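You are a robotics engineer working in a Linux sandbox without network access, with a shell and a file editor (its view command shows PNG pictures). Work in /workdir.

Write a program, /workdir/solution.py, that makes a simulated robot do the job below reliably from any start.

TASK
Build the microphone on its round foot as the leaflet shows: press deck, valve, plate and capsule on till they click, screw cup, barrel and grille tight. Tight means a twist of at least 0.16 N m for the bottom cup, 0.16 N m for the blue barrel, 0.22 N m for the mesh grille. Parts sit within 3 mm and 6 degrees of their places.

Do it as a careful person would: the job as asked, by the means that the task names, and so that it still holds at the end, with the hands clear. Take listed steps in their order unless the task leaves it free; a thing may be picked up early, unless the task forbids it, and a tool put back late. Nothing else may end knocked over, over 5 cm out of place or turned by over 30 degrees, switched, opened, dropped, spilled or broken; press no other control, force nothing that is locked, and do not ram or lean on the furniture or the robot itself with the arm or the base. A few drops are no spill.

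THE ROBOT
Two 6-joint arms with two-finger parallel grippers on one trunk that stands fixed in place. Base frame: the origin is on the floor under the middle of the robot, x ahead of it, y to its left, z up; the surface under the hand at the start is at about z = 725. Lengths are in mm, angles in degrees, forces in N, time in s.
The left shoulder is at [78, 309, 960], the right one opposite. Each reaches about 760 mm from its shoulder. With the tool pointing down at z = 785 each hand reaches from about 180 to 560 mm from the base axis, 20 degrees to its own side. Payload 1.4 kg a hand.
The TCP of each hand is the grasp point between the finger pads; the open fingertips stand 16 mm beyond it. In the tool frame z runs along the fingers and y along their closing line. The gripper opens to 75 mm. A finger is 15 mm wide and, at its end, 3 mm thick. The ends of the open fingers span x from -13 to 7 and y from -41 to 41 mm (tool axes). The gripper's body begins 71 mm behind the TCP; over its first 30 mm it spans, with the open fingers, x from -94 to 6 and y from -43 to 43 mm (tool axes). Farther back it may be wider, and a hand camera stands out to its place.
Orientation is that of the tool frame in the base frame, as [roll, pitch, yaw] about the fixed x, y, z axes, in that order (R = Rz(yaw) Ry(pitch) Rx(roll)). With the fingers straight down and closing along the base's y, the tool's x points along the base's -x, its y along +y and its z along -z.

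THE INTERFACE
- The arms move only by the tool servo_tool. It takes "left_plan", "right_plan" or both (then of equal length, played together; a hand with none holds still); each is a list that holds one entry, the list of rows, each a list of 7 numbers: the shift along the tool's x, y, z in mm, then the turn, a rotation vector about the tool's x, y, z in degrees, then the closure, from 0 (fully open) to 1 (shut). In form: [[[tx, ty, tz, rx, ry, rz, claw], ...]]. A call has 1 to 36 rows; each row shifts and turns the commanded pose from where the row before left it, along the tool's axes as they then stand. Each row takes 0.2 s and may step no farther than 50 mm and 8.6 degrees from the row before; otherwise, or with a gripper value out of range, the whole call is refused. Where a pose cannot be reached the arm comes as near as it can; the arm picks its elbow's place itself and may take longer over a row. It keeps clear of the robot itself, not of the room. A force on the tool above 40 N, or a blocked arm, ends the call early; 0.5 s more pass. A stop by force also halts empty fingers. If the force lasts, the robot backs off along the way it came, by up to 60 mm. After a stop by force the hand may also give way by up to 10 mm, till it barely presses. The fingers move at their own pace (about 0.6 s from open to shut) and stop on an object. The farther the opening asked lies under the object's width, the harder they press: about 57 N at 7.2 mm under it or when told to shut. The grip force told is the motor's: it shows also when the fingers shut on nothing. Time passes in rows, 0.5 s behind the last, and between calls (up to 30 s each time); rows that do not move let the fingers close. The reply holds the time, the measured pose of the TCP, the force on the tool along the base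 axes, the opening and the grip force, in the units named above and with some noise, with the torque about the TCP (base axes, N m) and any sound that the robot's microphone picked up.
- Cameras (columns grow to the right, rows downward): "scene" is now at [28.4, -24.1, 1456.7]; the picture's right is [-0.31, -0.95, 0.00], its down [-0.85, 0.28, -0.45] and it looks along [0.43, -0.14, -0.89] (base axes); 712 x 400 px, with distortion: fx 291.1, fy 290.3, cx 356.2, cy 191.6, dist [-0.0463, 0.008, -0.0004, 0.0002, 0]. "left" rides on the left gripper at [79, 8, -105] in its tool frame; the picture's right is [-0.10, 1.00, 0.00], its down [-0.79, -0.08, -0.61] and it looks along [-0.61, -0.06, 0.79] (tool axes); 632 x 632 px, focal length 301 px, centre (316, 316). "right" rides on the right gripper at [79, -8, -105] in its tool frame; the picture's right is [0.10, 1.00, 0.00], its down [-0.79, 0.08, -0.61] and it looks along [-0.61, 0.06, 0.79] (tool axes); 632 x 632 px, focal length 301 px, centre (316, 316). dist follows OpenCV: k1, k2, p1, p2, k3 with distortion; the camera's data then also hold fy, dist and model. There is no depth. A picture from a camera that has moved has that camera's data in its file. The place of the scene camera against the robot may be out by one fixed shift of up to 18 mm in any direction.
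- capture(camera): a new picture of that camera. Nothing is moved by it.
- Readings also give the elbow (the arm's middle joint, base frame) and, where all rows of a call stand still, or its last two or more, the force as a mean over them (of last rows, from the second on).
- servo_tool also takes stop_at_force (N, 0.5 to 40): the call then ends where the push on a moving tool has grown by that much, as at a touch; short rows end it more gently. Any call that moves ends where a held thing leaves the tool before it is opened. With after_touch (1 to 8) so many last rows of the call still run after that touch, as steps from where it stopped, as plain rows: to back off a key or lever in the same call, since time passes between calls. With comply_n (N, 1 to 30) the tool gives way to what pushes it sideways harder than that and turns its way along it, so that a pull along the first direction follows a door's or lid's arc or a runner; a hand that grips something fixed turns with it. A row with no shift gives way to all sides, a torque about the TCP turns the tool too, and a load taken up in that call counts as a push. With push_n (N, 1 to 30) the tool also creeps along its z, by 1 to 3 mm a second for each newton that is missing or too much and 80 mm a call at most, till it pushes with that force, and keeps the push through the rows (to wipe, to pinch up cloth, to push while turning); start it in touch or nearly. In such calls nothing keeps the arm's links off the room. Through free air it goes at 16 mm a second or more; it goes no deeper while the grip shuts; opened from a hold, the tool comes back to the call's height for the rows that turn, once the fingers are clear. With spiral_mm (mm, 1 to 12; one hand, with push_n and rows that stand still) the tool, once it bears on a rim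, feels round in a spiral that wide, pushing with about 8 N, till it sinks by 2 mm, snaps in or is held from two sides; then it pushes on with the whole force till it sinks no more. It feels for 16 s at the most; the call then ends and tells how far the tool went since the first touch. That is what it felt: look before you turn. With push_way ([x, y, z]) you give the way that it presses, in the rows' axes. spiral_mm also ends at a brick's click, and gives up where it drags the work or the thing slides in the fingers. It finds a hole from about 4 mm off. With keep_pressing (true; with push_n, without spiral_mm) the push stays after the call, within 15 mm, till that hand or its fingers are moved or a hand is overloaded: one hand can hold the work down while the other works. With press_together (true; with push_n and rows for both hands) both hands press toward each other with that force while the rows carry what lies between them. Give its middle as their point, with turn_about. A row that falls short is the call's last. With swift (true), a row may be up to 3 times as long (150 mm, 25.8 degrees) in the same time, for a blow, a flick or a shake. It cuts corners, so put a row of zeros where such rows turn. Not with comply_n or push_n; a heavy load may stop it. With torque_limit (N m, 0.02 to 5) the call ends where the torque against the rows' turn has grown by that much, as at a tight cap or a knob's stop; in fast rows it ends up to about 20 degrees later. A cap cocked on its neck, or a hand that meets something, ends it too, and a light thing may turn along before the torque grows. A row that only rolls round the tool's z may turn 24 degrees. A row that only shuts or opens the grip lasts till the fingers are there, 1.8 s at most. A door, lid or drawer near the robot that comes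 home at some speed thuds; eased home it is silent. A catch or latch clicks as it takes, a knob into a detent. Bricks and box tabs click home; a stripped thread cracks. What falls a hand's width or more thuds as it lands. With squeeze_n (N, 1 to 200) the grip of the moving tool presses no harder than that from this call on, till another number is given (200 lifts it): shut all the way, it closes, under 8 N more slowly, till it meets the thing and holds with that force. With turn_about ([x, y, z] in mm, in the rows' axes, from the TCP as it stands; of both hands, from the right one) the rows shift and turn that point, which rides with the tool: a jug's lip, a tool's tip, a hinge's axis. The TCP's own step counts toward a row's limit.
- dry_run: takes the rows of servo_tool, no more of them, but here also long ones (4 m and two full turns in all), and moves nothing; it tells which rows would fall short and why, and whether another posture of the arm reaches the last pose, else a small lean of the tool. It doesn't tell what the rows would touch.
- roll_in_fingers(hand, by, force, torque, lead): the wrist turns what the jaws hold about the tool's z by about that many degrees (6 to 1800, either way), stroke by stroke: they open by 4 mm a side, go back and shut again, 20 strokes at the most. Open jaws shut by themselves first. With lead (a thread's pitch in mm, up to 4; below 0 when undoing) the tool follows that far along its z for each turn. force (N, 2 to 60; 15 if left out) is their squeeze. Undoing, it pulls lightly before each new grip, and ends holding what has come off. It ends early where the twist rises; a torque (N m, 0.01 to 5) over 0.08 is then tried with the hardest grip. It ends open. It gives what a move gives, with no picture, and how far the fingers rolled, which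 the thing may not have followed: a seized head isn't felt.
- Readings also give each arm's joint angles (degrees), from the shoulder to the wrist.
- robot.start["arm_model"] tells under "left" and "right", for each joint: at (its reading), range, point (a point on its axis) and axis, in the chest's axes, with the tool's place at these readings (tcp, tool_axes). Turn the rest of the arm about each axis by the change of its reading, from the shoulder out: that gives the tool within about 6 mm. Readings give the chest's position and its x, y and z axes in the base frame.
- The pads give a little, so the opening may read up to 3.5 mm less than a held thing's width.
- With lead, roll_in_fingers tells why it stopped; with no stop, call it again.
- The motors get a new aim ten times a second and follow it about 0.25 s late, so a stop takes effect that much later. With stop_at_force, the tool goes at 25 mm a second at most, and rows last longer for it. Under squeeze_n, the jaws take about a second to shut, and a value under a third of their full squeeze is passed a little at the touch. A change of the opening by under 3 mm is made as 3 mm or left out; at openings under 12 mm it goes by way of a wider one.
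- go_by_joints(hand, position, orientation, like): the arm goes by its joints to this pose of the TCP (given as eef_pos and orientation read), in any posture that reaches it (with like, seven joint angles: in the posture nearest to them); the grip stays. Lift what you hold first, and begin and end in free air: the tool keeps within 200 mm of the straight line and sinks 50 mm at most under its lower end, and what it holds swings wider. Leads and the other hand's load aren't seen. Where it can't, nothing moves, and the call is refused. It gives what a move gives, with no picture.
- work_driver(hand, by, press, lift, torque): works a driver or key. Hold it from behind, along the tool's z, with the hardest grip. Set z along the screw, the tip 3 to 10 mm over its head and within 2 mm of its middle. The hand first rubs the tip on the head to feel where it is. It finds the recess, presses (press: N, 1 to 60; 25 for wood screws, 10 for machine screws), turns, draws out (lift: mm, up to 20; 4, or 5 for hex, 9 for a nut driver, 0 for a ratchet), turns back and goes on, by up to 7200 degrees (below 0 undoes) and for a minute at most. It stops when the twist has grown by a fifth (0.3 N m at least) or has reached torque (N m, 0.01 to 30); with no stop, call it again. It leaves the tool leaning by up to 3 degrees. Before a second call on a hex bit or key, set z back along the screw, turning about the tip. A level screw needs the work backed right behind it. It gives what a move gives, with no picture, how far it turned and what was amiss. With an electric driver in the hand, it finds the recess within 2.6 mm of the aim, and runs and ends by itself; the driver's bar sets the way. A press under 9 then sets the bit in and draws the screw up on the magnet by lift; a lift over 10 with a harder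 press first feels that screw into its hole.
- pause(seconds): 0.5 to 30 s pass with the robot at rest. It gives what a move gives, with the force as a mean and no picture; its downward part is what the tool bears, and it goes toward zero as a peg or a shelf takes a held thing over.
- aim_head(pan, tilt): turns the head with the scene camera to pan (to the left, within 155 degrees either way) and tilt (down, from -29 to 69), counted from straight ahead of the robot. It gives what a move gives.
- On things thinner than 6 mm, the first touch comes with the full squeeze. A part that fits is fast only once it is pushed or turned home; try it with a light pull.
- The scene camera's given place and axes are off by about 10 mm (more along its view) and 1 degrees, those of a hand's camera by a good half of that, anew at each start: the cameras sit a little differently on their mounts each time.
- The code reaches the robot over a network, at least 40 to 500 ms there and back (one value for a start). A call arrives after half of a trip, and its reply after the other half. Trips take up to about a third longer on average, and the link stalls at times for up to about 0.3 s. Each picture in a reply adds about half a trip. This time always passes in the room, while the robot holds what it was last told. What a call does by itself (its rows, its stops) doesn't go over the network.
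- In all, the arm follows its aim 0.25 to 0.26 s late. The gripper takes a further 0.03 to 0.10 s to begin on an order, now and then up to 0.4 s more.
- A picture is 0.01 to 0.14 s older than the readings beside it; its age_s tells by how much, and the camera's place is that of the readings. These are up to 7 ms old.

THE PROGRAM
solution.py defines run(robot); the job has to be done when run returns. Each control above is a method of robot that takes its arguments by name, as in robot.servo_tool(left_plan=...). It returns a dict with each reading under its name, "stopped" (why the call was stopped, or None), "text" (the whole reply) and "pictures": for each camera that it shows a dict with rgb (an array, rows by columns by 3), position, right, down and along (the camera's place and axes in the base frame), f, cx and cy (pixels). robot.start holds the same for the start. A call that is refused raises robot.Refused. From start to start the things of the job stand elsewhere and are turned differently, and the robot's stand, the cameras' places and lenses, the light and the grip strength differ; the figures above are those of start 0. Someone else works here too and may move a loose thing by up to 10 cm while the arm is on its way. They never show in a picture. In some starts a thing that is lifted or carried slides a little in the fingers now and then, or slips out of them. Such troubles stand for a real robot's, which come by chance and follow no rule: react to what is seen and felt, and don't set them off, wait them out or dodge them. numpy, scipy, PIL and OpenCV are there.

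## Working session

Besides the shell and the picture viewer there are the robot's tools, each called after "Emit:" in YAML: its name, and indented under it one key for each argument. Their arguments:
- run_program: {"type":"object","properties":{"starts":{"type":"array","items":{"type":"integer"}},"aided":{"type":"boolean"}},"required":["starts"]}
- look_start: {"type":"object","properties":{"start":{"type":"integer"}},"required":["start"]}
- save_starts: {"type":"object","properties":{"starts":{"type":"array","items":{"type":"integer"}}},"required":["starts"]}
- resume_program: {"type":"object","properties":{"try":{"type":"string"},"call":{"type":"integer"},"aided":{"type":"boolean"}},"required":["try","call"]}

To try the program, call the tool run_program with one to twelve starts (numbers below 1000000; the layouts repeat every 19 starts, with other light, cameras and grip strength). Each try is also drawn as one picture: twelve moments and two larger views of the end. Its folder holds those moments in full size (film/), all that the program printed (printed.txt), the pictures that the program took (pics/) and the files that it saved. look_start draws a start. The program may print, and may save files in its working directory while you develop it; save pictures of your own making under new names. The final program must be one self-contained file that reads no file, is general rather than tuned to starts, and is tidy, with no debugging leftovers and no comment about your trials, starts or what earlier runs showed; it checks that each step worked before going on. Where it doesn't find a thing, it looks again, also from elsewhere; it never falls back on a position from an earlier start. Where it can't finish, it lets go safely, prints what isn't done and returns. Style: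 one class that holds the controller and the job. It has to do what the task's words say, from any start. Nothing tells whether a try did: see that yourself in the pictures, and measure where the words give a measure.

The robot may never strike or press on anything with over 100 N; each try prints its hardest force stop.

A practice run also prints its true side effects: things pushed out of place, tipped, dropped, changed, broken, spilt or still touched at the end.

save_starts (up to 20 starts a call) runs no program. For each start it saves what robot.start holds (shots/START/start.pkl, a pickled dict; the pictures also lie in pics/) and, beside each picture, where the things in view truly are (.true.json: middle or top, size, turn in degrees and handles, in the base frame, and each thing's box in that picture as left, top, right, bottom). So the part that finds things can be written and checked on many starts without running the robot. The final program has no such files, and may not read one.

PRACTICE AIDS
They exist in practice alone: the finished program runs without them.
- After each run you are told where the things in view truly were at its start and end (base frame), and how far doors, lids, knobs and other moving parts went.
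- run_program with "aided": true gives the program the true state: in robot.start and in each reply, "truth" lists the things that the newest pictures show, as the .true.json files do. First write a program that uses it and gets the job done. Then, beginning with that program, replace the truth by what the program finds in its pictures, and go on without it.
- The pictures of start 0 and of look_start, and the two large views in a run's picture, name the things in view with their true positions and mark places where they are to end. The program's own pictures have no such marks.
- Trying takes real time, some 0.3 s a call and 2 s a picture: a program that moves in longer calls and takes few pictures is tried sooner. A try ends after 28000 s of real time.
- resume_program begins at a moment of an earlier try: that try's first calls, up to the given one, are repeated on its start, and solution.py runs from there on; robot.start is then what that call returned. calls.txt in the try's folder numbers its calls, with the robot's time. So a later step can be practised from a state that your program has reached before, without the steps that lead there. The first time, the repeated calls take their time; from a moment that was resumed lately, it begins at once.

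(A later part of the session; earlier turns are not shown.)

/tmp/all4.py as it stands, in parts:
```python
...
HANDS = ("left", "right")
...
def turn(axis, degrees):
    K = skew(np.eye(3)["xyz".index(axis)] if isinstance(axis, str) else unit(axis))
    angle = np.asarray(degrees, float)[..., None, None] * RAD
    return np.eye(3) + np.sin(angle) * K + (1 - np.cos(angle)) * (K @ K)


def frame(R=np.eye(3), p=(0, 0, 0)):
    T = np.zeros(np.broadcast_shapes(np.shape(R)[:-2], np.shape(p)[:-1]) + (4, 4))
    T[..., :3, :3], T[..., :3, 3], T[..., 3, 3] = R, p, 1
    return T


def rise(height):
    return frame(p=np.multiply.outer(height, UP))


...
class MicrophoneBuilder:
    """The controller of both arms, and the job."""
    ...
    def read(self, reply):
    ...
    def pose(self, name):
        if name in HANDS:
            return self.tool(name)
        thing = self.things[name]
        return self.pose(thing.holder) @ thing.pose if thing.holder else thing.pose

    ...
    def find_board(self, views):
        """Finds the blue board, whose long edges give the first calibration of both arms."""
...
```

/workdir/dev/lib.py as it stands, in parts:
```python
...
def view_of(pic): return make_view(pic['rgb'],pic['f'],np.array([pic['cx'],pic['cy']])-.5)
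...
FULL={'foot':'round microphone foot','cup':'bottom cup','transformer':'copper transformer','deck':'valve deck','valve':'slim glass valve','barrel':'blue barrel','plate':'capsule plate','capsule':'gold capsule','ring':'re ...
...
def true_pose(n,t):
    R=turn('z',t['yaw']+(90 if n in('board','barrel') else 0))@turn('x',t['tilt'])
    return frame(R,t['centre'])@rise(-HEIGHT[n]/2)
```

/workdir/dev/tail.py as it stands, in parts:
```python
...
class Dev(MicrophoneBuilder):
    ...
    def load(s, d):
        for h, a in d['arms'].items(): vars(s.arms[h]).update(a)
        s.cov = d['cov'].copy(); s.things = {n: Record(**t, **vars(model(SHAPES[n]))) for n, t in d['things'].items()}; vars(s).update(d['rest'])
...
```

Emit:
run_program:
  starts: [1,2,4,5,6,8,9,10,11,13,14,15]
  aided: true

```text
start 1: the program ran to its end; ended at 24 s after 19 calls; force stops 0; side effects: none; picture: runs/009_start1/film.png
truly, at the start (base frame, mm): round microphone foot middle [576.0, -99.0, 761.0], turned 111.0 degrees; copper transformer middle [500.0, 199.0, 748.0], turned 48.0 degrees; green circuit card middle [461.0, 198.0, 767.0], turned -90.0 degrees; red trim ring middle [586.0, -305.0, 741.0], turned -116.0 degrees; yellow windscreen middle [421.0, -327.0, 764.0], turned 8.0 degrees; bottom cup middle [460.0, 125.0, 751.0], turned -90.0 degrees; valve deck middle [561.0, 98.0, 752.0], turned 28.0 degrees; slim glass valve middle [586.0, 209.0, 746.0], turned 152.0 degrees; blue barrel middle [386.0, 249.0, 748.0], turned 102.0 degrees; capsule plate middle [371.0, -4.0, 736.0], turned 166.0 degrees; gold capsule middle [539.0, 10.0, 745.0], turned 11.0 degrees; mesh grille middle [386.0, -220.0, 754.0], turned -179.0 degrees; red synth plug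 middle [450.0, -426.0, 744.0], turned 0.0 degrees; red synth plug middle [487.0, -426.0, 744.0], turned 0.0 degrees; blue synth plug middle [524.0, -426.0, 744.0], turned 0.0 degrees; teal t-shirt middle [553.0, 465.0, 760.0], its own corners (two of the hem, then the upper outer ends) [[473.0, 471.0, 727.0], [552.0, 491.0, 726.0], [571.0, 367.0, 726.0], [493.0, 538.0, 728.0]], the middle of its top edge [646.0, 413.0, 727.0], 18% lying open
truly, at the end (base frame, mm): round microphone foot middle [576.0, -99.0, 761.0], turned 111.0 degrees; copper transformer middle [500.0, 199.0, 748.0], turned 48.0 degrees; green circuit card middle [461.0, 198.0, 767.0], turned -90.0 degrees; red trim ring middle [586.0, -305.0, 741.0], turned -116.0 degrees; yellow windscreen middle [421.0, -327.0, 764.0], turned 8.0 degrees; bottom cup middle [460.0, 125.0, 751.0], turned -90.0 degrees; valve deck middle [561.0, 98.0, 752.0], turned 28.0 degrees; slim glass valve middle [586.0, 209.0, 746.0], turned 152.0 degrees; blue barrel middle [386.0, 249.0, 748.0], turned 102.0 degrees; capsule plate middle [371.0, -4.0, 736.0], turned 166.0 degrees; gold capsule middle [539.0, 10.0, 745.0], turned 11.0 degrees; mesh grille middle [386.0, -220.0, 754.0], turned -179.0 degrees; microphone parts board middle [570.0, -30.0, 737.0], turned -90.0 degrees; teal t-shirt middle [553.0, 465.0, 760.0], its own corners (two of the hem, then the upper outer ends) [[473.0, 471.0, 727.0], [552.0, 491.0, 726.0], [571.0, 367.0, 726.0], [493.0, 538.0, 728.0]], the middle of its top edge [646.0, 413.0, 727.0], 18% lying open; red synth plug middle [450.0, -426.0, 744.0], turned 0.0 degrees; red synth plug middle [487.0, -426.0, 744.0], turned 0.0 degrees

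start 2: the program ran to its end; ended at 25 s after 19 calls; force stops 0; side effects: none; picture: runs/009_start2/film.png
truly, at the start (base frame, mm): round microphone foot middle [635.0, 57.0, 761.0], turned -99.0 degrees; copper transformer middle [521.0, 111.0, 748.0], turned -88.0 degrees; green circuit card middle [461.0, 248.0, 767.0], turned -90.0 degrees; red trim ring middle [551.0, -223.0, 741.0], turned 19.0 degrees; yellow windscreen middle [360.0, -232.0, 752.0], turned -26.0 degrees; bottom cup middle [614.0, 227.0, 751.0], turned 176.0 degrees; valve deck middle [552.0, 204.0, 752.0], turned 75.0 degrees; slim glass valve middle [463.0, 181.0, 746.0], turned -30.0 degrees; blue barrel middle [387.0, 157.0, 755.0], turned -127.0 degrees; capsule plate middle [467.0, 78.0, 748.0], turned -4.0 degrees; gold capsule middle [533.0, -91.0, 745.0], turned -92.0 degrees; mesh grille middle [379.0, -330.0, 748.0], turned 68.0 degrees; microphone parts board middle [570.0, 20.0, 737.0], turned -90.0 degrees; red synth plug middle [450.0, -376.0, 744.0], turned 0.0 degrees; red synth plug middle [487.0, -376.0, 744.0], turned 0.0 degrees; blue synth plug middle [524.0, -376.0, 744.0], turned 0.0 degrees
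truly, at the end (base frame, mm): round microphone foot middle [635.0, 57.0, 761.0], turned -99.0 degrees; copper transformer middle [521.0, 111.0, 748.0], turned -88.0 degrees; green circuit card middle [461.0, 248.0, 767.0], turned -90.0 degrees; red trim ring middle [551.0, -223.0, 741.0], turned 19.0 degrees; yellow windscreen middle [360.0, -232.0, 752.0], turned -26.0 degrees; bottom cup middle [614.0, 227.0, 751.0], turned 176.0 degrees; valve deck middle [552.0, 204.0, 752.0], turned 75.0 degrees; slim glass valve middle [463.0, 181.0, 746.0], turned -30.0 degrees; blue barrel middle [387.0, 157.0, 755.0], turned -127.0 degrees; capsule plate middle [467.0, 78.0, 748.0], turned -4.0 degrees; gold capsule middle [533.0, -91.0, 745.0], turned -92.0 degrees; mesh grille middle [379.0, -330.0, 748.0], turned 68.0 degrees; microphone parts board middle [570.0, 20.0, 737.0], turned -90.0 degrees; red synth plug middle [450.0, -376.0, 744.0], turned 0.0 degrees; teal t-shirt middle [553.0, 515.0, 760.0], its own corners (two of the hem, then the upper outer ends) [[473.0, 521.0, 727.0], [552.0, 541.0, 726.0], [571.0, 417.0, 726.0], [493.0, 588.0, 728.0]], the middle of its top edge [646.0, 463.0, 727.0], 18% lying open; red synth plug middle [487.0, -376.0, 744.0], turned 0.0 degrees

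start 4: the program ran to its end; ended at 24 s after 19 calls; force stops 0; side effects: none; picture: runs/009_start4/film.png
truly, at the start (base frame, mm): round microphone foot middle [575.0, 8.0, 761.0], turned 148.0 degrees; copper transformer middle [564.0, 135.0, 748.0], turned -138.0 degrees; green circuit card middle [411.0, 198.0, 767.0], turned -90.0 degrees; red trim ring middle [502.0, -268.0, 741.0], turned -107.0 degrees; yellow windscreen middle [410.0, -335.0, 764.0], turned -90.0 degrees; bottom cup middle [494.0, 202.0, 751.0], turned 92.0 degrees; valve deck middle [428.0, 146.0, 752.0], turned -105.0 degrees; slim glass valve middle [480.0, 142.0, 746.0], turned -138.0 degrees; blue barrel middle [226.0, 222.0, 749.0], turned 42.0 degrees; capsule plate middle [333.0, -52.0, 736.0], turned -59.0 degrees; gold capsule middle [530.0, -155.0, 745.0], turned 24.0 degrees; mesh grille middle [308.0, -210.0, 749.0], turned 167.0 degrees; teal t-shirt middle [503.0, 465.0, 760.0], its own corners (two of the hem, then the upper outer ends) [[423.0, 471.0, 727.0], [502.0, 491.0, 726.0], [521.0, 367.0, 726.0], [443.0, 538.0, 728.0]], the middle of its top edge [596.0, 413.0, 727.0], 18% lying open; red synth plug middle [400.0, -426.0, 744.0], turned 0.0 degrees; red synth plug middle [437.0, -426.0, 744.0], turned 0.0 degrees; microphone parts board middle [520.0, -30.0, 737.0], turned -90.0 degrees
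truly, at the end (base frame, mm): round microphone foot middle [575.0, 8.0, 761.0], turned 148.0 degrees; copper transformer middle [564.0, 135.0, 748.0], turned -138.0 degrees; green circuit card middle [411.0, 198.0, 767.0], turned -90.0 degrees; red trim ring middle [502.0, -268.0, 741.0], turned -107.0 degrees; yellow windscreen middle [410.0, -335.0, 764.0], turned -90.0 degrees; bottom cup middle [494.0, 202.0, 751.0], turned 92.0 degrees; valve deck middle [428.0, 146.0, 752.0], turned -105.0 degrees; slim glass valve middle [480.0, 142.0, 746.0], turned -138.0 degrees; blue barrel middle [226.0, 222.0, 749.0], turned 42.0 degrees; capsule plate middle [333.0, -52.0, 736.0], turned -59.0 degrees; gold capsule middle [530.0, -155.0, 745.0], turned 24.0 degrees; mesh grille middle [308.0, -210.0, 749.0], turned 167.0 degrees; microphone parts board middle [520.0, -30.0, 737.0], turned -90.0 degrees; teal t-shirt middle [503.0, 465.0, 760.0], its own corners (two of the hem, then the upper outer ends) [[423.0, 471.0, 727.0], [502.0, 491.0, 726.0], [521.0, 367.0, 726.0], [443.0, 538.0, 728.0]], the middle of its top edge [596.0, 413.0, 727.0], 18% lying open

start 5: the program ran to its end; ended at 31 s after 19 calls; force stops 0; side effects: none; picture: runs/009_start5/film.png
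truly, at the start (base frame, mm): round microphone foot middle [587.0, -7.0, 761.0], turned 148.0 degrees; copper transformer middle [432.0, 69.0, 748.0], turned -39.0 degrees; green circuit card middle [411.0, 198.0, 767.0], turned -90.0 degrees; red trim ring middle [499.0, -311.0, 741.0], turned -17.0 degrees; yellow windscreen middle [318.0, -323.0, 752.0], turned 6.0 degrees; bottom cup middle [567.0, 126.0, 751.0], turned -97.0 degrees; valve deck middle [439.0, 134.0, 752.0], turned 175.0 degrees; slim glass valve middle [558.0, 193.0, 746.0], turned -155.0 degrees; blue barrel middle [315.0, 232.0, 748.0], turned -109.0 degrees; capsule plate middle [386.0, -44.0, 748.0], turned 174.0 degrees; gold capsule middle [345.0, -130.0, 733.0], turned 110.0 degrees; mesh grille middle [326.0, -210.0, 748.0], turned 159.0 degrees; teal t-shirt middle [503.0, 465.0, 760.0], its own corners (two of the hem, then the upper outer ends) [[423.0, 471.0, 727.0], [502.0, 491.0, 726.0], [521.0, 367.0, 726.0], [443.0, 538.0, 728.0]], the middle of its top edge [596.0, 413.0, 727.0], 18% lying open; microphone parts board middle [520.0, -30.0, 737.0], turned -90.0 degrees; red synth plug middle [400.0, -426.0, 744.0], turned 0.0 degrees; red synth plug middle [437.0, -426.0, 744.0], turned 0.0 degrees
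truly, at the end (base frame, mm): round microphone foot middle [587.0, -7.0, 761.0], turned 148.0 degrees; copper transformer middle [432.0, 69.0, 748.0], turned -39.0 degrees; green circuit card middle [411.0, 198.0, 767.0], turned -90.0 degrees; red trim ring middle [499.0, -311.0, 741.0], turned -17.0 degrees; yellow windscreen middle [318.0, -323.0, 752.0], turned 6.0 degrees; bottom cup middle [567.0, 126.0, 751.0], turned -97.0 degrees; valve deck middle [439.0, 134.0, 752.0], turned 175.0 degrees; slim glass valve middle [558.0, 193.0, 746.0], turned -155.0 degrees; blue barrel middle [315.0, 232.0, 748.0], turned -109.0 degrees; capsule plate middle [386.0, -44.0, 748.0], turned 174.0 degrees; gold capsule middle [345.0, -130.0, 733.0], turned 110.0 degrees; mesh grille middle [326.0, -210.0, 748.0], turned 159.0 degrees; microphone parts board middle [520.0, -30.0, 737.0], turned -90.0 degrees; teal t-shirt middle [503.0, 465.0, 760.0], its own corners (two of the hem, then the upper outer ends) [[423.0, 471.0, 727.0], [502.0, 491.0, 726.0], [521.0, 367.0, 726.0], [443.0, 538.0, 728.0]], the middle of its top edge [596.0, 413.0, 727.0], 18% lying open; red synth plug middle [400.0, -426.0, 744.0], turned 0.0 degrees

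start 6: the program ran to its end; ended at 26 s after 19 calls; force stops 0; side effects: none; picture: runs/009_start6/film.png
truly, at the start (base frame, mm): round microphone foot middle [635.0, 31.0, 761.0], turned 162.0 degrees; copper transformer middle [624.0, 197.0, 748.0], turned -38.0 degrees; green circuit card middle [461.0, 248.0, 767.0], turned -90.0 degrees; red trim ring middle [575.0, -234.0, 741.0], turned 82.0 degrees; yellow windscreen middle [367.0, -281.0, 752.0], turned -137.0 degrees; bottom cup middle [529.0, 157.0, 751.0], turned 90.0 degrees; valve deck middle [539.0, 244.0, 752.0], turned -49.0 degrees; slim glass valve middle [484.0, 131.0, 746.0], turned 28.0 degrees; blue barrel middle [361.0, 313.0, 748.0], turned -78.0 degrees; capsule plate middle [409.0, 8.0, 743.0], turned 164.0 degrees; gold capsule middle [490.0, -123.0, 745.0], turned -127.0 degrees; mesh grille middle [452.0, -240.0, 761.0], turned -23.0 degrees; microphone parts board middle [570.0, 20.0, 737.0], turned -90.0 degrees; red synth plug middle [450.0, -376.0, 744.0], turned 0.0 degrees; red synth plug middle [487.0, -376.0, 744.0], turned 0.0 degrees; blue synth plug middle [524.0, -376.0, 744.0], turned 0.0 degrees
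truly, at the end (base frame, mm): round microphone foot middle [635.0, 31.0, 761.0], turned 162.0 degrees; copper transformer middle [624.0, 197.0, 748.0], turned -38.0 degrees; green circuit card middle [461.0, 248.0, 767.0], turned -90.0 degrees; red trim ring middle [575.0, -234.0, 741.0], turned 82.0 degrees; yellow windscreen middle [367.0, -281.0, 752.0], turned -137.0 degrees; bottom cup middle [529.0, 157.0, 751.0], turned 90.0 degrees; valve deck middle [539.0, 244.0, 752.0], turned -49.0 degrees; slim glass valve middle [484.0, 131.0, 746.0], turned 28.0 degrees; blue barrel middle [361.0, 313.0, 748.0], turned -78.0 degrees; capsule plate middle [409.0, 8.0, 743.0], turned 164.0 degrees; gold capsule middle [490.0, -123.0, 745.0], turned -127.0 degrees; mesh grille middle [452.0, -240.0, 761.0], turned -23.0 degrees; microphone parts board middle [570.0, 20.0, 737.0], turned -90.0 degrees; red synth plug middle [450.0, -376.0, 744.0], turned 0.0 degrees; teal t-shirt middle [553.0, 515.0, 760.0], its own corners (two of the hem, then the upper outer ends) [[473.0, 521.0, 727.0], [552.0, 541.0, 726.0], [571.0, 417.0, 726.0], [493.0, 588.0, 728.0]], the middle of its top edge [646.0, 463.0, 727.0], 18% lying open; red synth plug middle [487.0, -376.0, 744.0], turned 0.0 degrees

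start 8: the program ran to its end; ended at 25 s after 19 calls; force stops 0; side effects: none; picture: runs/009_start8/film.png
truly, at the start (base frame, mm): round microphone foot middle [490.0, -30.0, 761.0], turned -90.0 degrees; copper transformer middle [450.0, 208.0, 748.0], turned -91.0 degrees; green circuit card middle [411.0, 198.0, 767.0], turned -90.0 degrees; red trim ring middle [574.0, -226.0, 741.0], turned 166.0 degrees; yellow windscreen middle [325.0, -298.0, 752.0], turned 136.0 degrees; bottom cup middle [410.0, 125.0, 751.0], turned -90.0 degrees; valve deck middle [519.0, 144.0, 752.0], turned -35.0 degrees; slim glass valve middle [504.0, 95.0, 746.0], turned 92.0 degrees; blue barrel middle [385.0, 282.0, 760.0], turned -56.0 degrees; capsule plate middle [324.0, -81.0, 736.0], turned -124.0 degrees; gold capsule middle [473.0, -164.0, 745.0], turned -54.0 degrees; mesh grille middle [311.0, -202.0, 748.0], turned -141.0 degrees; microphone parts board middle [520.0, -30.0, 737.0], turned -90.0 degrees; red synth plug middle [400.0, -426.0, 744.0], turned 0.0 degrees; red synth plug middle [437.0, -426.0, 744.0], turned 0.0 degrees; blue synth plug middle [474.0, -426.0, 744.0], turned 0.0 degrees
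truly, at the end (base frame, mm): round microphone foot middle [490.0, -30.0, 761.0], turned -90.0 degrees; copper transformer middle [450.0, 208.0, 748.0], turned -91.0 degrees; green circuit card middle [411.0, 198.0, 767.0], turned -90.0 degrees; red trim ring middle [574.0, -226.0, 741.0], turned 166.0 degrees; yellow windscreen middle [325.0, -298.0, 752.0], turned 136.0 degrees; bottom cup middle [410.0, 125.0, 751.0], turned -90.0 degrees; valve deck middle [519.0, 144.0, 752.0], turned -35.0 degrees; slim glass valve middle [504.0, 95.0, 746.0], turned 92.0 degrees; blue barrel middle [385.0, 282.0, 760.0], turned -56.0 degrees; capsule plate middle [324.0, -81.0, 736.0], turned -124.0 degrees; gold capsule middle [473.0, -164.0, 745.0], turned -54.0 degrees; mesh grille middle [311.0, -202.0, 748.0], turned -141.0 degrees; microphone parts board middle [520.0, -30.0, 737.0], turned -90.0 degrees; teal t-shirt middle [503.0, 465.0, 760.0], its own corners (two of the hem, then the upper outer ends) [[423.0, 471.0, 727.0], [502.0, 491.0, 726.0], [521.0, 367.0, 726.0], [443.0, 538.0, 728.0]], the middle of its top edge [596.0, 413.0, 727.0], 18% lying open

start 9: the program ran to its end; ended at 25 s after 19 calls; force stops 0; side effects: none; picture: runs/009_start9/film.png
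truly, at the start (base frame, mm): round microphone foot middle [574.0, -22.0, 761.0], turned -84.0 degrees; copper transformer middle [480.0, 210.0, 748.0], turned -90.0 degrees; green circuit card middle [411.0, 198.0, 767.0], turned -90.0 degrees; red trim ring middle [518.0, -231.0, 741.0], turned -31.0 degrees; yellow windscreen middle [309.0, -205.0, 752.0], turned -124.0 degrees; bottom cup middle [413.0, 96.0, 751.0], turned 2.0 degrees; valve deck middle [530.0, 156.0, 752.0], turned -135.0 degrees; slim glass valve middle [461.0, 92.0, 746.0], turned 103.0 degrees; blue barrel middle [317.0, 265.0, 753.0], turned -112.0 degrees; capsule plate middle [360.0, -8.0, 743.0], turned -100.0 degrees; gold capsule middle [458.0, -145.0, 745.0], turned 33.0 degrees; mesh grille middle [411.0, -209.0, 761.0], turned 66.0 degrees; teal t-shirt middle [503.0, 465.0, 760.0], its own corners (two of the hem, then the upper outer ends) [[423.0, 471.0, 727.0], [502.0, 491.0, 726.0], [521.0, 367.0, 726.0], [443.0, 538.0, 728.0]], the middle of its top edge [596.0, 413.0, 727.0], 18% lying open; microphone parts board middle [520.0, -30.0, 737.0], turned -90.0 degrees; red synth plug middle [400.0, -426.0, 744.0], turned 0.0 degrees; red synth plug middle [437.0, -426.0, 744.0], turned 0.0 degrees
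truly, at the end (base frame, mm): round microphone foot middle [574.0, -22.0, 761.0], turned -84.0 degrees; copper transformer middle [480.0, 210.0, 748.0], turned -90.0 degrees; green circuit card middle [411.0, 198.0, 767.0], turned -90.0 degrees; red trim ring middle [518.0, -231.0, 741.0], turned -31.0 degrees; yellow windscreen middle [309.0, -205.0, 752.0], turned -124.0 degrees; bottom cup middle [413.0, 96.0, 751.0], turned 2.0 degrees; valve deck middle [530.0, 156.0, 752.0], turned -135.0 degrees; slim glass valve middle [461.0, 92.0, 746.0], turned 103.0 degrees; blue barrel middle [317.0, 265.0, 753.0], turned -112.0 degrees; capsule plate middle [360.0, -8.0, 743.0], turned -100.0 degrees; gold capsule middle [458.0, -145.0, 745.0], turned 33.0 degrees; mesh grille middle [411.0, -209.0, 761.0], turned 66.0 degrees; microphone parts board middle [520.0, -30.0, 737.0], turned -90.0 degrees; teal t-shirt middle [503.0, 465.0, 760.0], its own corners (two of the hem, then the upper outer ends) [[423.0, 471.0, 727.0], [502.0, 491.0, 726.0], [521.0, 367.0, 726.0], [443.0, 538.0, 728.0]], the middle of its top edge [596.0, 413.0, 727.0], 18% lying open; amplifier parts board middle [455.0, -230.0, 567.0], turned -90.0 degrees

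start 10: the program ran to its end; ended at 25 s after 19 calls; force stops 0; side effects: none; picture: runs/009_start10/film.png
truly, at the start (base frame, mm): round microphone foot middle [566.0, -77.0, 761.0], turned -19.0 degrees; copper transformer middle [579.0, 57.0, 748.0], turned -61.0 degrees; green circuit card middle [461.0, 198.0, 767.0], turned -90.0 degrees; red trim ring middle [540.0, -283.0, 741.0], turned 83.0 degrees; yellow windscreen middle [430.0, -337.0, 764.0], turned 163.0 degrees; bottom cup middle [621.0, 150.0, 751.0], turned -85.0 degrees; valve deck middle [529.0, 123.0, 752.0], turned -125.0 degrees; slim glass valve middle [455.0, 153.0, 746.0], turned -41.0 degrees; blue barrel middle [369.0, 159.0, 753.0], turned 122.0 degrees; capsule plate middle [380.0, -44.0, 736.0], turned 109.0 degrees; gold capsule middle [448.0, -68.0, 745.0], turned 88.0 degrees; mesh grille middle [368.0, -202.0, 748.0], turned 124.0 degrees; red synth plug middle [450.0, -426.0, 744.0], turned 0.0 degrees; red synth plug middle [487.0, -426.0, 744.0], turned 0.0 degrees; blue synth plug middle [524.0, -426.0, 744.0], turned 0.0 degrees; blue synth plug middle [561.0, -426.0, 744.0], turned 0.0 degrees
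truly, at the end (base frame, mm): round microphone foot middle [566.0, -77.0, 761.0], turned -19.0 degrees; copper transformer middle [579.0, 57.0, 748.0], turned -61.0 degrees; green circuit card middle [461.0, 198.0, 767.0], turned -90.0 degrees; red trim ring middle [540.0, -283.0, 741.0], turned 83.0 degrees; yellow windscreen middle [430.0, -337.0, 764.0], turned 163.0 degrees; bottom cup middle [621.0, 150.0, 751.0], turned -85.0 degrees; valve deck middle [529.0, 123.0, 752.0], turned -125.0 degrees; slim glass valve middle [455.0, 153.0, 746.0], turned -41.0 degrees; blue barrel middle [369.0, 159.0, 753.0], turned 122.0 degrees; capsule plate middle [380.0, -44.0, 736.0], turned 109.0 degrees; gold capsule middle [448.0, -68.0, 745.0], turned 88.0 degrees; mesh grille middle [368.0, -202.0, 748.0], turned 124.0 degrees; microphone parts board middle [570.0, -30.0, 737.0], turned -90.0 degrees; teal t-shirt middle [553.0, 465.0, 760.0], its own corners (two of the hem, then the upper outer ends) [[473.0, 471.0, 727.0], [552.0, 491.0, 726.0], [571.0, 367.0, 726.0], [493.0, 538.0, 728.0]], the middle of its top edge [646.0, 413.0, 727.0], 18% lying open; red synth plug middle [450.0, -426.0, 744.0], turned 0.0 degrees; red synth plug middle [487.0, -426.0, 744.0], turned 0.0 degrees

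start 11: the program ran to its end; ended at 23 s after 19 calls; force stops 0; side effects: none; picture: runs/009_start11/film.png
truly, at the start (base frame, mm): round microphone foot middle [569.0, -86.0, 761.0], turned -152.0 degrees; copper transformer middle [585.0, 151.0, 748.0], turned 75.0 degrees; green circuit card middle [411.0, 198.0, 767.0], turned -90.0 degrees; red trim ring middle [558.0, -270.0, 741.0], turned -152.0 degrees; yellow windscreen middle [312.0, -353.0, 752.0], turned -81.0 degrees; bottom cup middle [410.0, 125.0, 751.0], turned -90.0 degrees; valve deck middle [478.0, 170.0, 752.0], turned -25.0 degrees; slim glass valve middle [465.0, 82.0, 746.0], turned -155.0 degrees; blue barrel middle [341.0, 323.0, 748.0], turned 126.0 degrees; capsule plate middle [379.0, -138.0, 748.0], turned -63.0 degrees; gold capsule middle [320.0, -17.0, 733.0], turned 11.0 degrees; mesh grille middle [314.0, -226.0, 748.0], turned 152.0 degrees; red synth plug middle [400.0, -426.0, 744.0], turned 0.0 degrees; red synth plug middle [437.0, -426.0, 744.0], turned 0.0 degrees; teal t-shirt middle [503.0, 465.0, 760.0], its own corners (two of the hem, then the upper outer ends) [[423.0, 471.0, 727.0], [502.0, 491.0, 726.0], [521.0, 367.0, 726.0], [443.0, 538.0, 728.0]], the middle of its top edge [596.0, 413.0, 727.0], 18% lying open; blue synth plug middle [474.0, -426.0, 744.0], turned 0.0 degrees
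truly, at the end (base frame, mm): round microphone foot middle [569.0, -86.0, 761.0], turned -152.0 degrees; copper transformer middle [585.0, 151.0, 748.0], turned 75.0 degrees; green circuit card middle [411.0, 198.0, 767.0], turned -90.0 degrees; red trim ring middle [558.0, -270.0, 741.0], turned -152.0 degrees; yellow windscreen middle [312.0, -353.0, 752.0], turned -81.0 degrees; bottom cup middle [410.0, 125.0, 751.0], turned -90.0 degrees; valve deck middle [478.0, 170.0, 752.0], turned -25.0 degrees; slim glass valve middle [465.0, 82.0, 746.0], turned -155.0 degrees; blue barrel middle [341.0, 323.0, 748.0], turned 126.0 degrees; capsule plate middle [379.0, -138.0, 748.0], turned -63.0 degrees; gold capsule middle [320.0, -17.0, 733.0], turned 11.0 degrees; mesh grille middle [314.0, -226.0, 748.0], turned 152.0 degrees; microphone parts board middle [520.0, -30.0, 737.0], turned -90.0 degrees; teal t-shirt middle [503.0, 465.0, 760.0], its own corners (two of the hem, then the upper outer ends) [[423.0, 471.0, 727.0], [502.0, 491.0, 726.0], [521.0, 367.0, 726.0], [443.0, 538.0, 728.0]], the middle of its top edge [596.0, 413.0, 727.0], 18% lying open

start 13: the program ran to its end; ended at 26 s after 19 calls; force stops 0; side effects: none; picture: runs/009_start13/film.png
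truly, at the start (base frame, mm): round microphone foot middle [579.0, 31.0, 761.0], turned 153.0 degrees; copper transformer middle [520.0, 205.0, 748.0], turned -59.0 degrees; green circuit card middle [409.0, 205.0, 767.0], turned -90.0 degrees; red trim ring middle [564.0, -217.0, 741.0], turned 91.0 degrees; yellow windscreen middle [325.0, -334.0, 752.0], turned 135.0 degrees; bottom cup middle [408.0, 132.0, 751.0], turned -90.0 degrees; valve deck middle [483.0, 146.0, 752.0], turned -90.0 degrees; slim glass valve middle [565.0, 174.0, 746.0], turned -25.0 degrees; blue barrel middle [311.0, 221.0, 748.0], turned 16.0 degrees; capsule plate middle [447.0, -48.0, 748.0], turned -148.0 degrees; gold capsule middle [515.0, -132.0, 745.0], turned -30.0 degrees; mesh grille middle [321.0, -214.0, 749.0], turned 95.0 degrees; teal t-shirt middle [503.0, 465.0, 760.0], its own corners (two of the hem, then the upper outer ends) [[423.0, 471.0, 727.0], [502.0, 491.0, 726.0], [521.0, 367.0, 726.0], [443.0, 538.0, 728.0]], the middle of its top edge [596.0, 413.0, 727.0], 18% lying open; microphone parts board middle [516.0, -24.0, 737.0], turned -90.0 degrees; red synth plug middle [400.0, -426.0, 744.0], turned 0.0 degrees; red synth plug middle [437.0, -426.0, 744.0], turned 0.0 degrees
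truly, at the end (base frame, mm): round microphone foot middle [579.0, 31.0, 761.0], turned 153.0 degrees; copper transformer middle [520.0, 205.0, 748.0], turned -59.0 degrees; green circuit card middle [409.0, 205.0, 767.0], turned -90.0 degrees; red trim ring middle [564.0, -217.0, 741.0], turned 91.0 degrees; yellow windscreen middle [325.0, -334.0, 752.0], turned 135.0 degrees; bottom cup middle [408.0, 132.0, 751.0], turned -90.0 degrees; valve deck middle [483.0, 146.0, 752.0], turned -90.0 degrees; slim glass valve middle [565.0, 174.0, 746.0], turned -25.0 degrees; blue barrel middle [311.0, 221.0, 748.0], turned 16.0 degrees; capsule plate middle [447.0, -48.0, 748.0], turned -148.0 degrees; gold capsule middle [515.0, -132.0, 745.0], turned -30.0 degrees; mesh grille middle [321.0, -214.0, 749.0], turned 95.0 degrees; microphone parts board middle [516.0, -24.0, 737.0], turned -90.0 degrees; teal t-shirt middle [503.0, 465.0, 760.0], its own corners (two of the hem, then the upper outer ends) [[423.0, 471.0, 727.0], [502.0, 491.0, 726.0], [521.0, 367.0, 726.0], [443.0, 538.0, 728.0]], the middle of its top edge [596.0, 413.0, 727.0], 18% lying open

start 14: the program ran to its end; ended at 29 s after 19 calls; force stops 0; side effects: none; picture: runs/009_start14/film.png
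truly, at the start (base frame, mm): round microphone foot middle [526.0, -74.0, 761.0], turned 18.0 degrees; copper transformer middle [581.0, 185.0, 748.0], turned 120.0 degrees; green circuit card middle [411.0, 198.0, 767.0], turned -90.0 degrees; red trim ring middle [520.0, -276.0, 741.0], turned -51.0 degrees; yellow windscreen middle [333.0, -204.0, 752.0], turned 27.0 degrees; bottom cup middle [453.0, 201.0, 751.0], turned 6.0 degrees; valve deck middle [470.0, 115.0, 752.0], turned -7.0 degrees; slim glass valve middle [540.0, 78.0, 746.0], turned 52.0 degrees; blue barrel middle [306.0, 180.0, 748.0], turned 123.0 degrees; capsule plate middle [342.0, -81.0, 736.0], turned 166.0 degrees; gold capsule middle [397.0, -13.0, 745.0], turned -176.0 degrees; mesh grille middle [332.0, -340.0, 748.0], turned -27.0 degrees; teal t-shirt middle [503.0, 465.0, 760.0], its own corners (two of the hem, then the upper outer ends) [[423.0, 471.0, 727.0], [502.0, 491.0, 726.0], [521.0, 367.0, 726.0], [443.0, 538.0, 728.0]], the middle of its top edge [596.0, 413.0, 727.0], 18% lying open; red synth plug middle [400.0, -426.0, 744.0], turned 0.0 degrees; red synth plug middle [437.0, -426.0, 744.0], turned 0.0 degrees; microphone parts board middle [520.0, -30.0, 737.0], turned -90.0 degrees
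truly, at the end (base frame, mm): round microphone foot middle [526.0, -74.0, 761.0], turned 18.0 degrees; copper transformer middle [581.0, 185.0, 748.0], turned 120.0 degrees; green circuit card middle [411.0, 198.0, 767.0], turned -90.0 degrees; red trim ring middle [520.0, -276.0, 741.0], turned -51.0 degrees; yellow windscreen middle [333.0, -204.0, 752.0], turned 27.0 degrees; bottom cup middle [453.0, 201.0, 751.0], turned 6.0 degrees; valve deck middle [470.0, 115.0, 752.0], turned -7.0 degrees; slim glass valve middle [540.0, 78.0, 746.0], turned 52.0 degrees; blue barrel middle [306.0, 180.0, 748.0], turned 123.0 degrees; capsule plate middle [342.0, -81.0, 736.0], turned 166.0 degrees; gold capsule middle [397.0, -13.0, 745.0], turned -176.0 degrees; mesh grille middle [332.0, -340.0, 748.0], turned -27.0 degrees; microphone parts board middle [520.0, -30.0, 737.0], turned -90.0 degrees; teal t-shirt middle [503.0, 465.0, 760.0], its own corners (two of the hem, then the upper outer ends) [[423.0, 471.0, 727.0], [502.0, 491.0, 726.0], [521.0, 367.0, 726.0], [443.0, 538.0, 728.0]], the middle of its top edge [596.0, 413.0, 727.0], 18% lying open

start 15: the program ran to its end; ended at 29 s after 19 calls; force stops 0; side effects: none; picture: runs/009_start15/film.png
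truly, at the start (base frame, mm): round microphone foot middle [530.0, -46.0, 761.0], turned -106.0 degrees; copper transformer middle [480.0, 210.0, 748.0], turned -90.0 degrees; green circuit card middle [411.0, 198.0, 767.0], turned -90.0 degrees; red trim ring middle [549.0, -240.0, 741.0], turned -73.0 degrees; yellow windscreen middle [352.0, -308.0, 760.0], turned -71.0 degrees; bottom cup middle [461.0, 158.0, 751.0], turned -95.0 degrees; valve deck middle [472.0, 75.0, 752.0], turned -12.0 degrees; slim glass valve middle [558.0, 81.0, 746.0], turned 70.0 degrees; blue barrel middle [302.0, 232.0, 749.0], turned -137.0 degrees; capsule plate middle [413.0, -164.0, 749.0], turned 101.0 degrees; gold capsule middle [381.0, -40.0, 744.0], turned -50.0 degrees; mesh grille middle [330.0, -216.0, 748.0], turned 178.0 degrees; red synth plug middle [400.0, -426.0, 744.0], turned 0.0 degrees; red synth plug middle [437.0, -426.0, 744.0], turned 0.0 degrees; blue synth plug middle [474.0, -426.0, 744.0], turned 0.0 degrees; teal t-shirt middle [503.0, 465.0, 760.0], its own corners (two of the hem, then the upper outer ends) [[423.0, 471.0, 727.0], [502.0, 491.0, 726.0], [521.0, 367.0, 726.0], [443.0, 538.0, 728.0]], the middle of its top edge [596.0, 413.0, 727.0], 18% lying open
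truly, at the end (base frame, mm): round microphone foot middle [530.0, -46.0, 761.0], turned -106.0 degrees; copper transformer middle [480.0, 210.0, 748.0], turned -90.0 degrees; green circuit card middle [411.0, 198.0, 767.0], turned -90.0 degrees; red trim ring middle [549.0, -240.0, 741.0], turned -73.0 degrees; yellow windscreen middle [352.0, -308.0, 760.0], turned -71.0 degrees; bottom cup middle [461.0, 158.0, 751.0], turned -95.0 degrees; valve deck middle [472.0, 75.0, 752.0], turned -12.0 degrees; slim glass valve middle [558.0, 81.0, 746.0], turned 70.0 degrees; blue barrel middle [302.0, 232.0, 749.0], turned -137.0 degrees; capsule plate middle [413.0, -164.0, 749.0], turned 101.0 degrees; gold capsule middle [381.0, -40.0, 744.0], turned -50.0 degrees; mesh grille middle [330.0, -216.0, 748.0], turned 178.0 degrees; microphone parts board middle [520.0, -30.0, 737.0], turned -90.0 degrees; teal t-shirt middle [503.0, 465.0, 760.0], its own corners (two of the hem, then the upper outer ends) [[423.0, 471.0, 727.0], [502.0, 491.0, 726.0], [521.0, 367.0, 726.0], [443.0, 538.0, 728.0]], the middle of its top edge [596.0, 413.0, 727.0], 18% lying open; red synth plug middle [400.0, -426.0, 744.0], turned 0.0 degrees; red synth plug middle [437.0, -426.0, 744.0], turned 0.0 degrees
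```

```bash
cd /workdir; cat >> dev/lib.py <<'EOF'
def survey_of(s,cls=None):
    f=sorted(glob.glob(f'/workdir/runs/0[01][0-9]_start{s}/log.pkl')); f=[x for x in f if x.split('/')[-2][:3] in('008','009','010')][0]
    L=pickle.load(open(f,'rb'))
    class R: start=L[0][2]
    b=(cls or MicrophoneBuilder)(R); views=[]; T={}
    for n,k,o,st in L:
        for t in o.get('truth',[]): T[t['name']]=t
        if n=='capture': views.append(b.view_of(k['camera'],o['pictures'][k['camera']]))
        else: b.read(o)
        if len(views)==8: break
    return b,views,{n:T[f] for n,f in FULL.items() if f in T}
def true_pose2(n,t):
    if n=='barrel' and t['tilt']>60: return frame(turn('z',t['yaw'])@turn('y',90),t['centre'])@rise(-54)
    return true_pose(n,t)
SURV=[s for s in range(19) if glob.glob(f'/workdir/runs/008_start{s}')+glob.glob(f'/workdir/runs/009_start{s}')+glob.glob(f'/workdir/runs/010_start{s}')]
EOF
cat > /tmp/fb.py <<'EOF'
exec(open('/workdir/dev/lib.py').read())
class B(MicrophoneBuilder):
    def observe(s,v,n,*a,**k):
        r=MicrophoneBuilder.observe(s,v,n,*a,**k)
        if n=='board': s.notes.append('--' if r is None else f"{v.last.score:.2f}/{v.last.surprise:.0f}{'' if r else '!'}")
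        return r
for s in (list(map(int,sys.argv[1:])) or SURV):
    b,views,T=survey_of(s,B); b.notes=[]; t=time.time(); ok=b.find_board(views)
    print(s,ok,f'{time.time()-t:.1f}s',b.things['board'].pose[:3,3]-T['board']['centre']+[0,0,12],*(np.r_[b.arms[h].errors[0,:3],b.arms[h].errors[1]].round(1) for h in HANDS))
    for k in range(0,len(b.notes),8): print('     ',' '.join(b.notes[k:k+8]))
EOF
python /tmp/fb.py
```

```text
0 True 5.0s [-9.82 -0.22  0.  ] [ 0.  -0.  -1.9  0.   0.4  0.2  3.1  0.9 -0.2] [-22.   -0.9  -2.7  -0.3   0.   -0.4  -1.1   2.1   1.5]
      0.93/1 0.94/0 0.89/3 0.90/2 0.86/3 0.94/2 0.94/6 0.71/1
      0.94/0 0.94/0 0.89/2 0.91/3 0.86/0 0.95/2 0.94/3 0.73/1
      0.93/0 0.92/1 0.85/1 0.88/5 0.83/0 0.93/3 0.91/5 0.67/1
1 True 4.4s [-6.9  -8.21  0.  ] [ 0.  -0.  -7.3  0.  -0.4  0.6  2.2 -1.  -3.4] [ -3.8   5.  -53.6  -0.   -2.7  -1.    3.4   1.5   2.4]
      0.88/2 0.94/1 0.84/3 0.86/1 0.76/5 0.86/5 0.88/24 0.84/2
      0.89/0 0.94/0 0.83/1 0.87/2 0.76/1 0.85/17 0.87/10 0.84/3
      0.87/0 0.92/0 0.77/1 0.68/0 0.72/1 0.81/35! 0.80/20 0.83/5
2 True 4.4s [12.71  5.07  0.  ] [ -0.   -0.  -10.3  -0.   -0.2  -0.2  -0.9   2.    0.7] [10.7  3.3  1.7 -0.1  0.7  0.1  0.3  0.4  2.3]
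      0.81/1 0.94/3 0.93/6 0.86/1 0.94/1 0.93/1 0.88/6 0.94/1
      0.85/0 0.94/4 0.93/3 0.86/0 0.94/0 0.93/3 0.87/3 0.94/1
      0.84/0 0.91/5 0.89/5 0.83/1 0.93/0 0.91/3 0.83/4 0.92/0
3 True 4.3s [-12.03 -11.     0.  ] [ 0.   0.  -5.3  0.  -0.2  0.4  1.4 -3.   0.9] [-35.4  -3.7  -5.   -0.8   0.3   0.3  -3.9   4.2   0.1]
      0.85/1 0.94/1 0.81/5 0.79/1 0.87/5 0.93/6 0.93/9 0.86/3
      0.84/0 0.93/2 0.80/3 0.63/0 0.88/0 0.94/4 0.92/4 0.86/1
      0.79/0 0.90/2 0.75/3 0.59/0 0.85/1 0.92/4 0.89/7 0.83/1
4 True 4.5s [10.28 -8.57  0.  ] [ -0.    0.  -11.2   0.   -0.7   0.4  -1.7  -1.7  -0.9] [  2.2  -8.8 -29.9  -0.6   1.1   0.4  -5.    0.9  -4.9]
      0.92/5 0.93/3 0.89/5 0.91/1 0.72/2 0.80/15 0.68/80! 0.89/41!
      0.93/0 0.93/0 0.88/3 0.66/2 0.68/1 0.81/24 0.52/94! 0.04/1!
      0.90/0 0.90/1 0.83/4 0.57/5 0.74/27! 0.80/0 0.73/44! 0.67/4
5 True 4.5s [11.06 -8.99  0.  ] [-0.   0.  -1.1  0.   0.4  0.1 -2.3 -1.  -3. ] [ 7.2 -4.  -4.9 -0.3 -0.4  0.1  0.8  0.2  1.8]
      0.92/4 0.94/2 0.88/5 0.87/1 0.92/1 0.94/1 0.94/3 0.90/1
      0.92/0 0.93/0 0.89/2 0.84/1 0.93/0 0.95/1 0.95/1 0.86/1
      0.88/1 0.90/0 0.86/3 0.79/3 0.89/0 0.93/1 0.92/1 0.79/1
6 True 4.5s [-13.32  -5.98   0.  ] [  0.    0.  -10.5   0.    0.5  -0.7   4.5  -1.9   4.3] [-15.9   2.2  -2.7  -0.6   0.3  -0.1   1.9   1.4  -1.7]
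      0.86/2 0.93/9 0.82/10 0.88/1 0.87/2 0.93/4 0.90/6 0.87/1
      0.87/0 0.92/4 0.83/5 0.87/0 0.88/0 0.94/4 0.90/4 0.87/1
      0.85/0 0.85/6 0.80/7 0.84/0 0.86/0 0.90/4 0.87/6 0.84/1
7 True 4.6s [-19.24 -10.23   0.  ] [  0.    0.  -13.7   0.   -0.2  -1.2   6.1  -1.9  -2.8] [-49.1   4.2  -2.6  -0.6  -0.4  -0.5  -3.9   0.2  -2.3]
      0.82/2 0.94/5 0.83/23 0.77/6 0.81/7 0.94/6 0.87/3 0.75/0
      0.78/0 0.94/4 0.84/5 0.69/5 0.83/0 0.95/2 0.84/2 0.76/0
      0.77/0 0.92/2 0.81/5 0.61/3 0.81/0 0.94/2 0.81/4 0.74/1
8 True 4.5s [ 1.57 -0.49  0.  ] [ 0.  -0.  -9.8  0.  -0.1 -0.6  1.5  0.7  0.8] [-9.6  3.9 -5.9 -0.6 -0.2 -0.  -0.5  3.3 -3.2]
      0.75/1 0.94/1 0.94/6 0.75/2 0.93/2 0.94/8 0.84/7 0.94/0
      0.77/0 0.93/4 0.92/6 0.71/3 0.93/0 0.94/4 0.84/5 0.94/0
      0.76/0 0.90/4 0.87/9 0.68/4 0.91/0 0.91/7 0.78/10 0.66/1
9 True 4.5s [ 7.03 -1.62  0.  ] [-0.   0.  -4.  -0.  -0.5  1.3 -1.4  0.1  0. ] [40.4 -3.8  2.1 -0.1  0.2  1.7  4.5  1.7 -3. ]
      0.85/1 0.94/0 0.90/4 0.81/1 0.72/10 0.69/6 0.73/14 0.87/0
      0.85/0 0.94/0 0.90/2 0.76/1 0.71/0 0.69/1 0.77/36! 0.85/0
      0.83/0 0.93/0 0.86/2 0.62/3 0.81/4 0.92/7 0.85/16 0.64/1
10 True 4.6s [ 2.66 -3.57  0.  ] [ 0.  -0.  -8.6  0.  -0.3  0.4  0.9  0.4 -3.9] [-14.   22.2  -8.9  -0.8   0.3  -0.1  -3.1   2.   -4.5]
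      0.87/1 0.94/1 0.90/4 0.86/0 0.77/2 0.83/3 0.79/52! 0.89/14
      0.86/0 0.94/0 0.86/2 0.85/3 0.78/0 0.83/6 0.60/20 0.64/17
      0.84/0 0.91/1 0.81/2 0.66/4 0.53/0 0.81/16 0.56/5 0.71/8
11 True 4.2s [-11.99  -8.53   0.  ] [ 0.   0.  -8.   0.  -0.8  1.2  2.6 -1.3 -1.6] [-16.1  -7.1  -3.3  -0.2  -0.    0.7  -0.2   0.2   0.8]
      0.93/1 0.94/1 0.89/6 0.89/2 0.88/1 0.94/1 0.93/7 0.87/0
      0.93/0 0.94/0 0.89/3 0.68/3 0.87/0 0.94/2 0.93/3 0.68/2
      0.91/1 0.93/1 0.85/2 0.60/4 0.82/0 0.91/4 0.89/3 0.61/4
12 True 4.0s [-6.   -1.91  0.  ] [ 0.   0.  -3.5  0.   0.2 -0.3  2.9  0.4  0.4] [-18.    2.  -44.   -0.3  -0.8   0.6  -3.3   0.2   1.6]
      0.89/1 0.92/3 0.85/4 0.88/4 0.75/6 0.83/5 0.85/25! 0.87/3
      0.90/0 0.93/2 0.85/3 0.89/2 0.77/4 0.82/9 0.82/43! 0.82/19
      0.89/0 0.87/3 0.80/4 0.87/2 0.74/2 0.77/11 0.65/56! 0.72/2
13 True 3.1s [-13.06  -4.41   0.  ] [ 0.   0.  -9.9  0.   0.   0.9  2.4 -2.5  0.2] [-13.4  -7.1  -4.7  -0.4  -0.1  -0.    1.6   2.5   3. ]
      0.91/4 0.94/8 0.94/3 0.81/13 0.93/3 0.95/1 0.94/6 0.84/0
      0.91/0 0.94/1 0.94/1 0.82/4 0.93/0 0.94/4 0.94/3 0.83/0
      0.88/1 0.92/2 0.91/4 0.78/1 0.86/0 0.92/5 0.89/5 0.79/0
14 True 3.6s [-7.21 -3.3   0.  ] [ 0.   0.  -9.1  0.  -0.1  0.9  2.3  0.  -1.5] [-11.1  -5.5  -6.5  -0.2  -0.3  -0.3   0.7   1.5   1.7]
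      0.94/0 0.94/0 0.94/6 0.94/2 0.93/2 0.95/2 0.94/7 0.92/0
      0.94/0 0.94/0 0.94/2 0.92/4 0.92/0 0.94/3 0.94/4 0.81/0
      0.93/0 0.93/0 0.90/2 0.69/0 0.89/0 0.93/3 0.90/7 0.74/0
15 True 3.5s [ 10.96 -11.09   0.  ] [-0.   0.  -5.4  0.  -0.8  0.5 -2.5 -2.  -2.5] [-2.3 19.6  1.2 -0.2  0.3 -0.2 -1.4 -0.4 -4.3]
      0.91/6 0.94/7 0.88/3 0.80/0 0.79/3 0.94/2 0.94/4 0.81/1
      0.91/0 0.94/0 0.88/2 0.61/2 0.80/0 0.94/0 0.93/1 0.79/1
      0.89/0 0.93/0 0.84/3 0.51/1 0.63/1 0.85/0 0.83/56! 0.75/0
```

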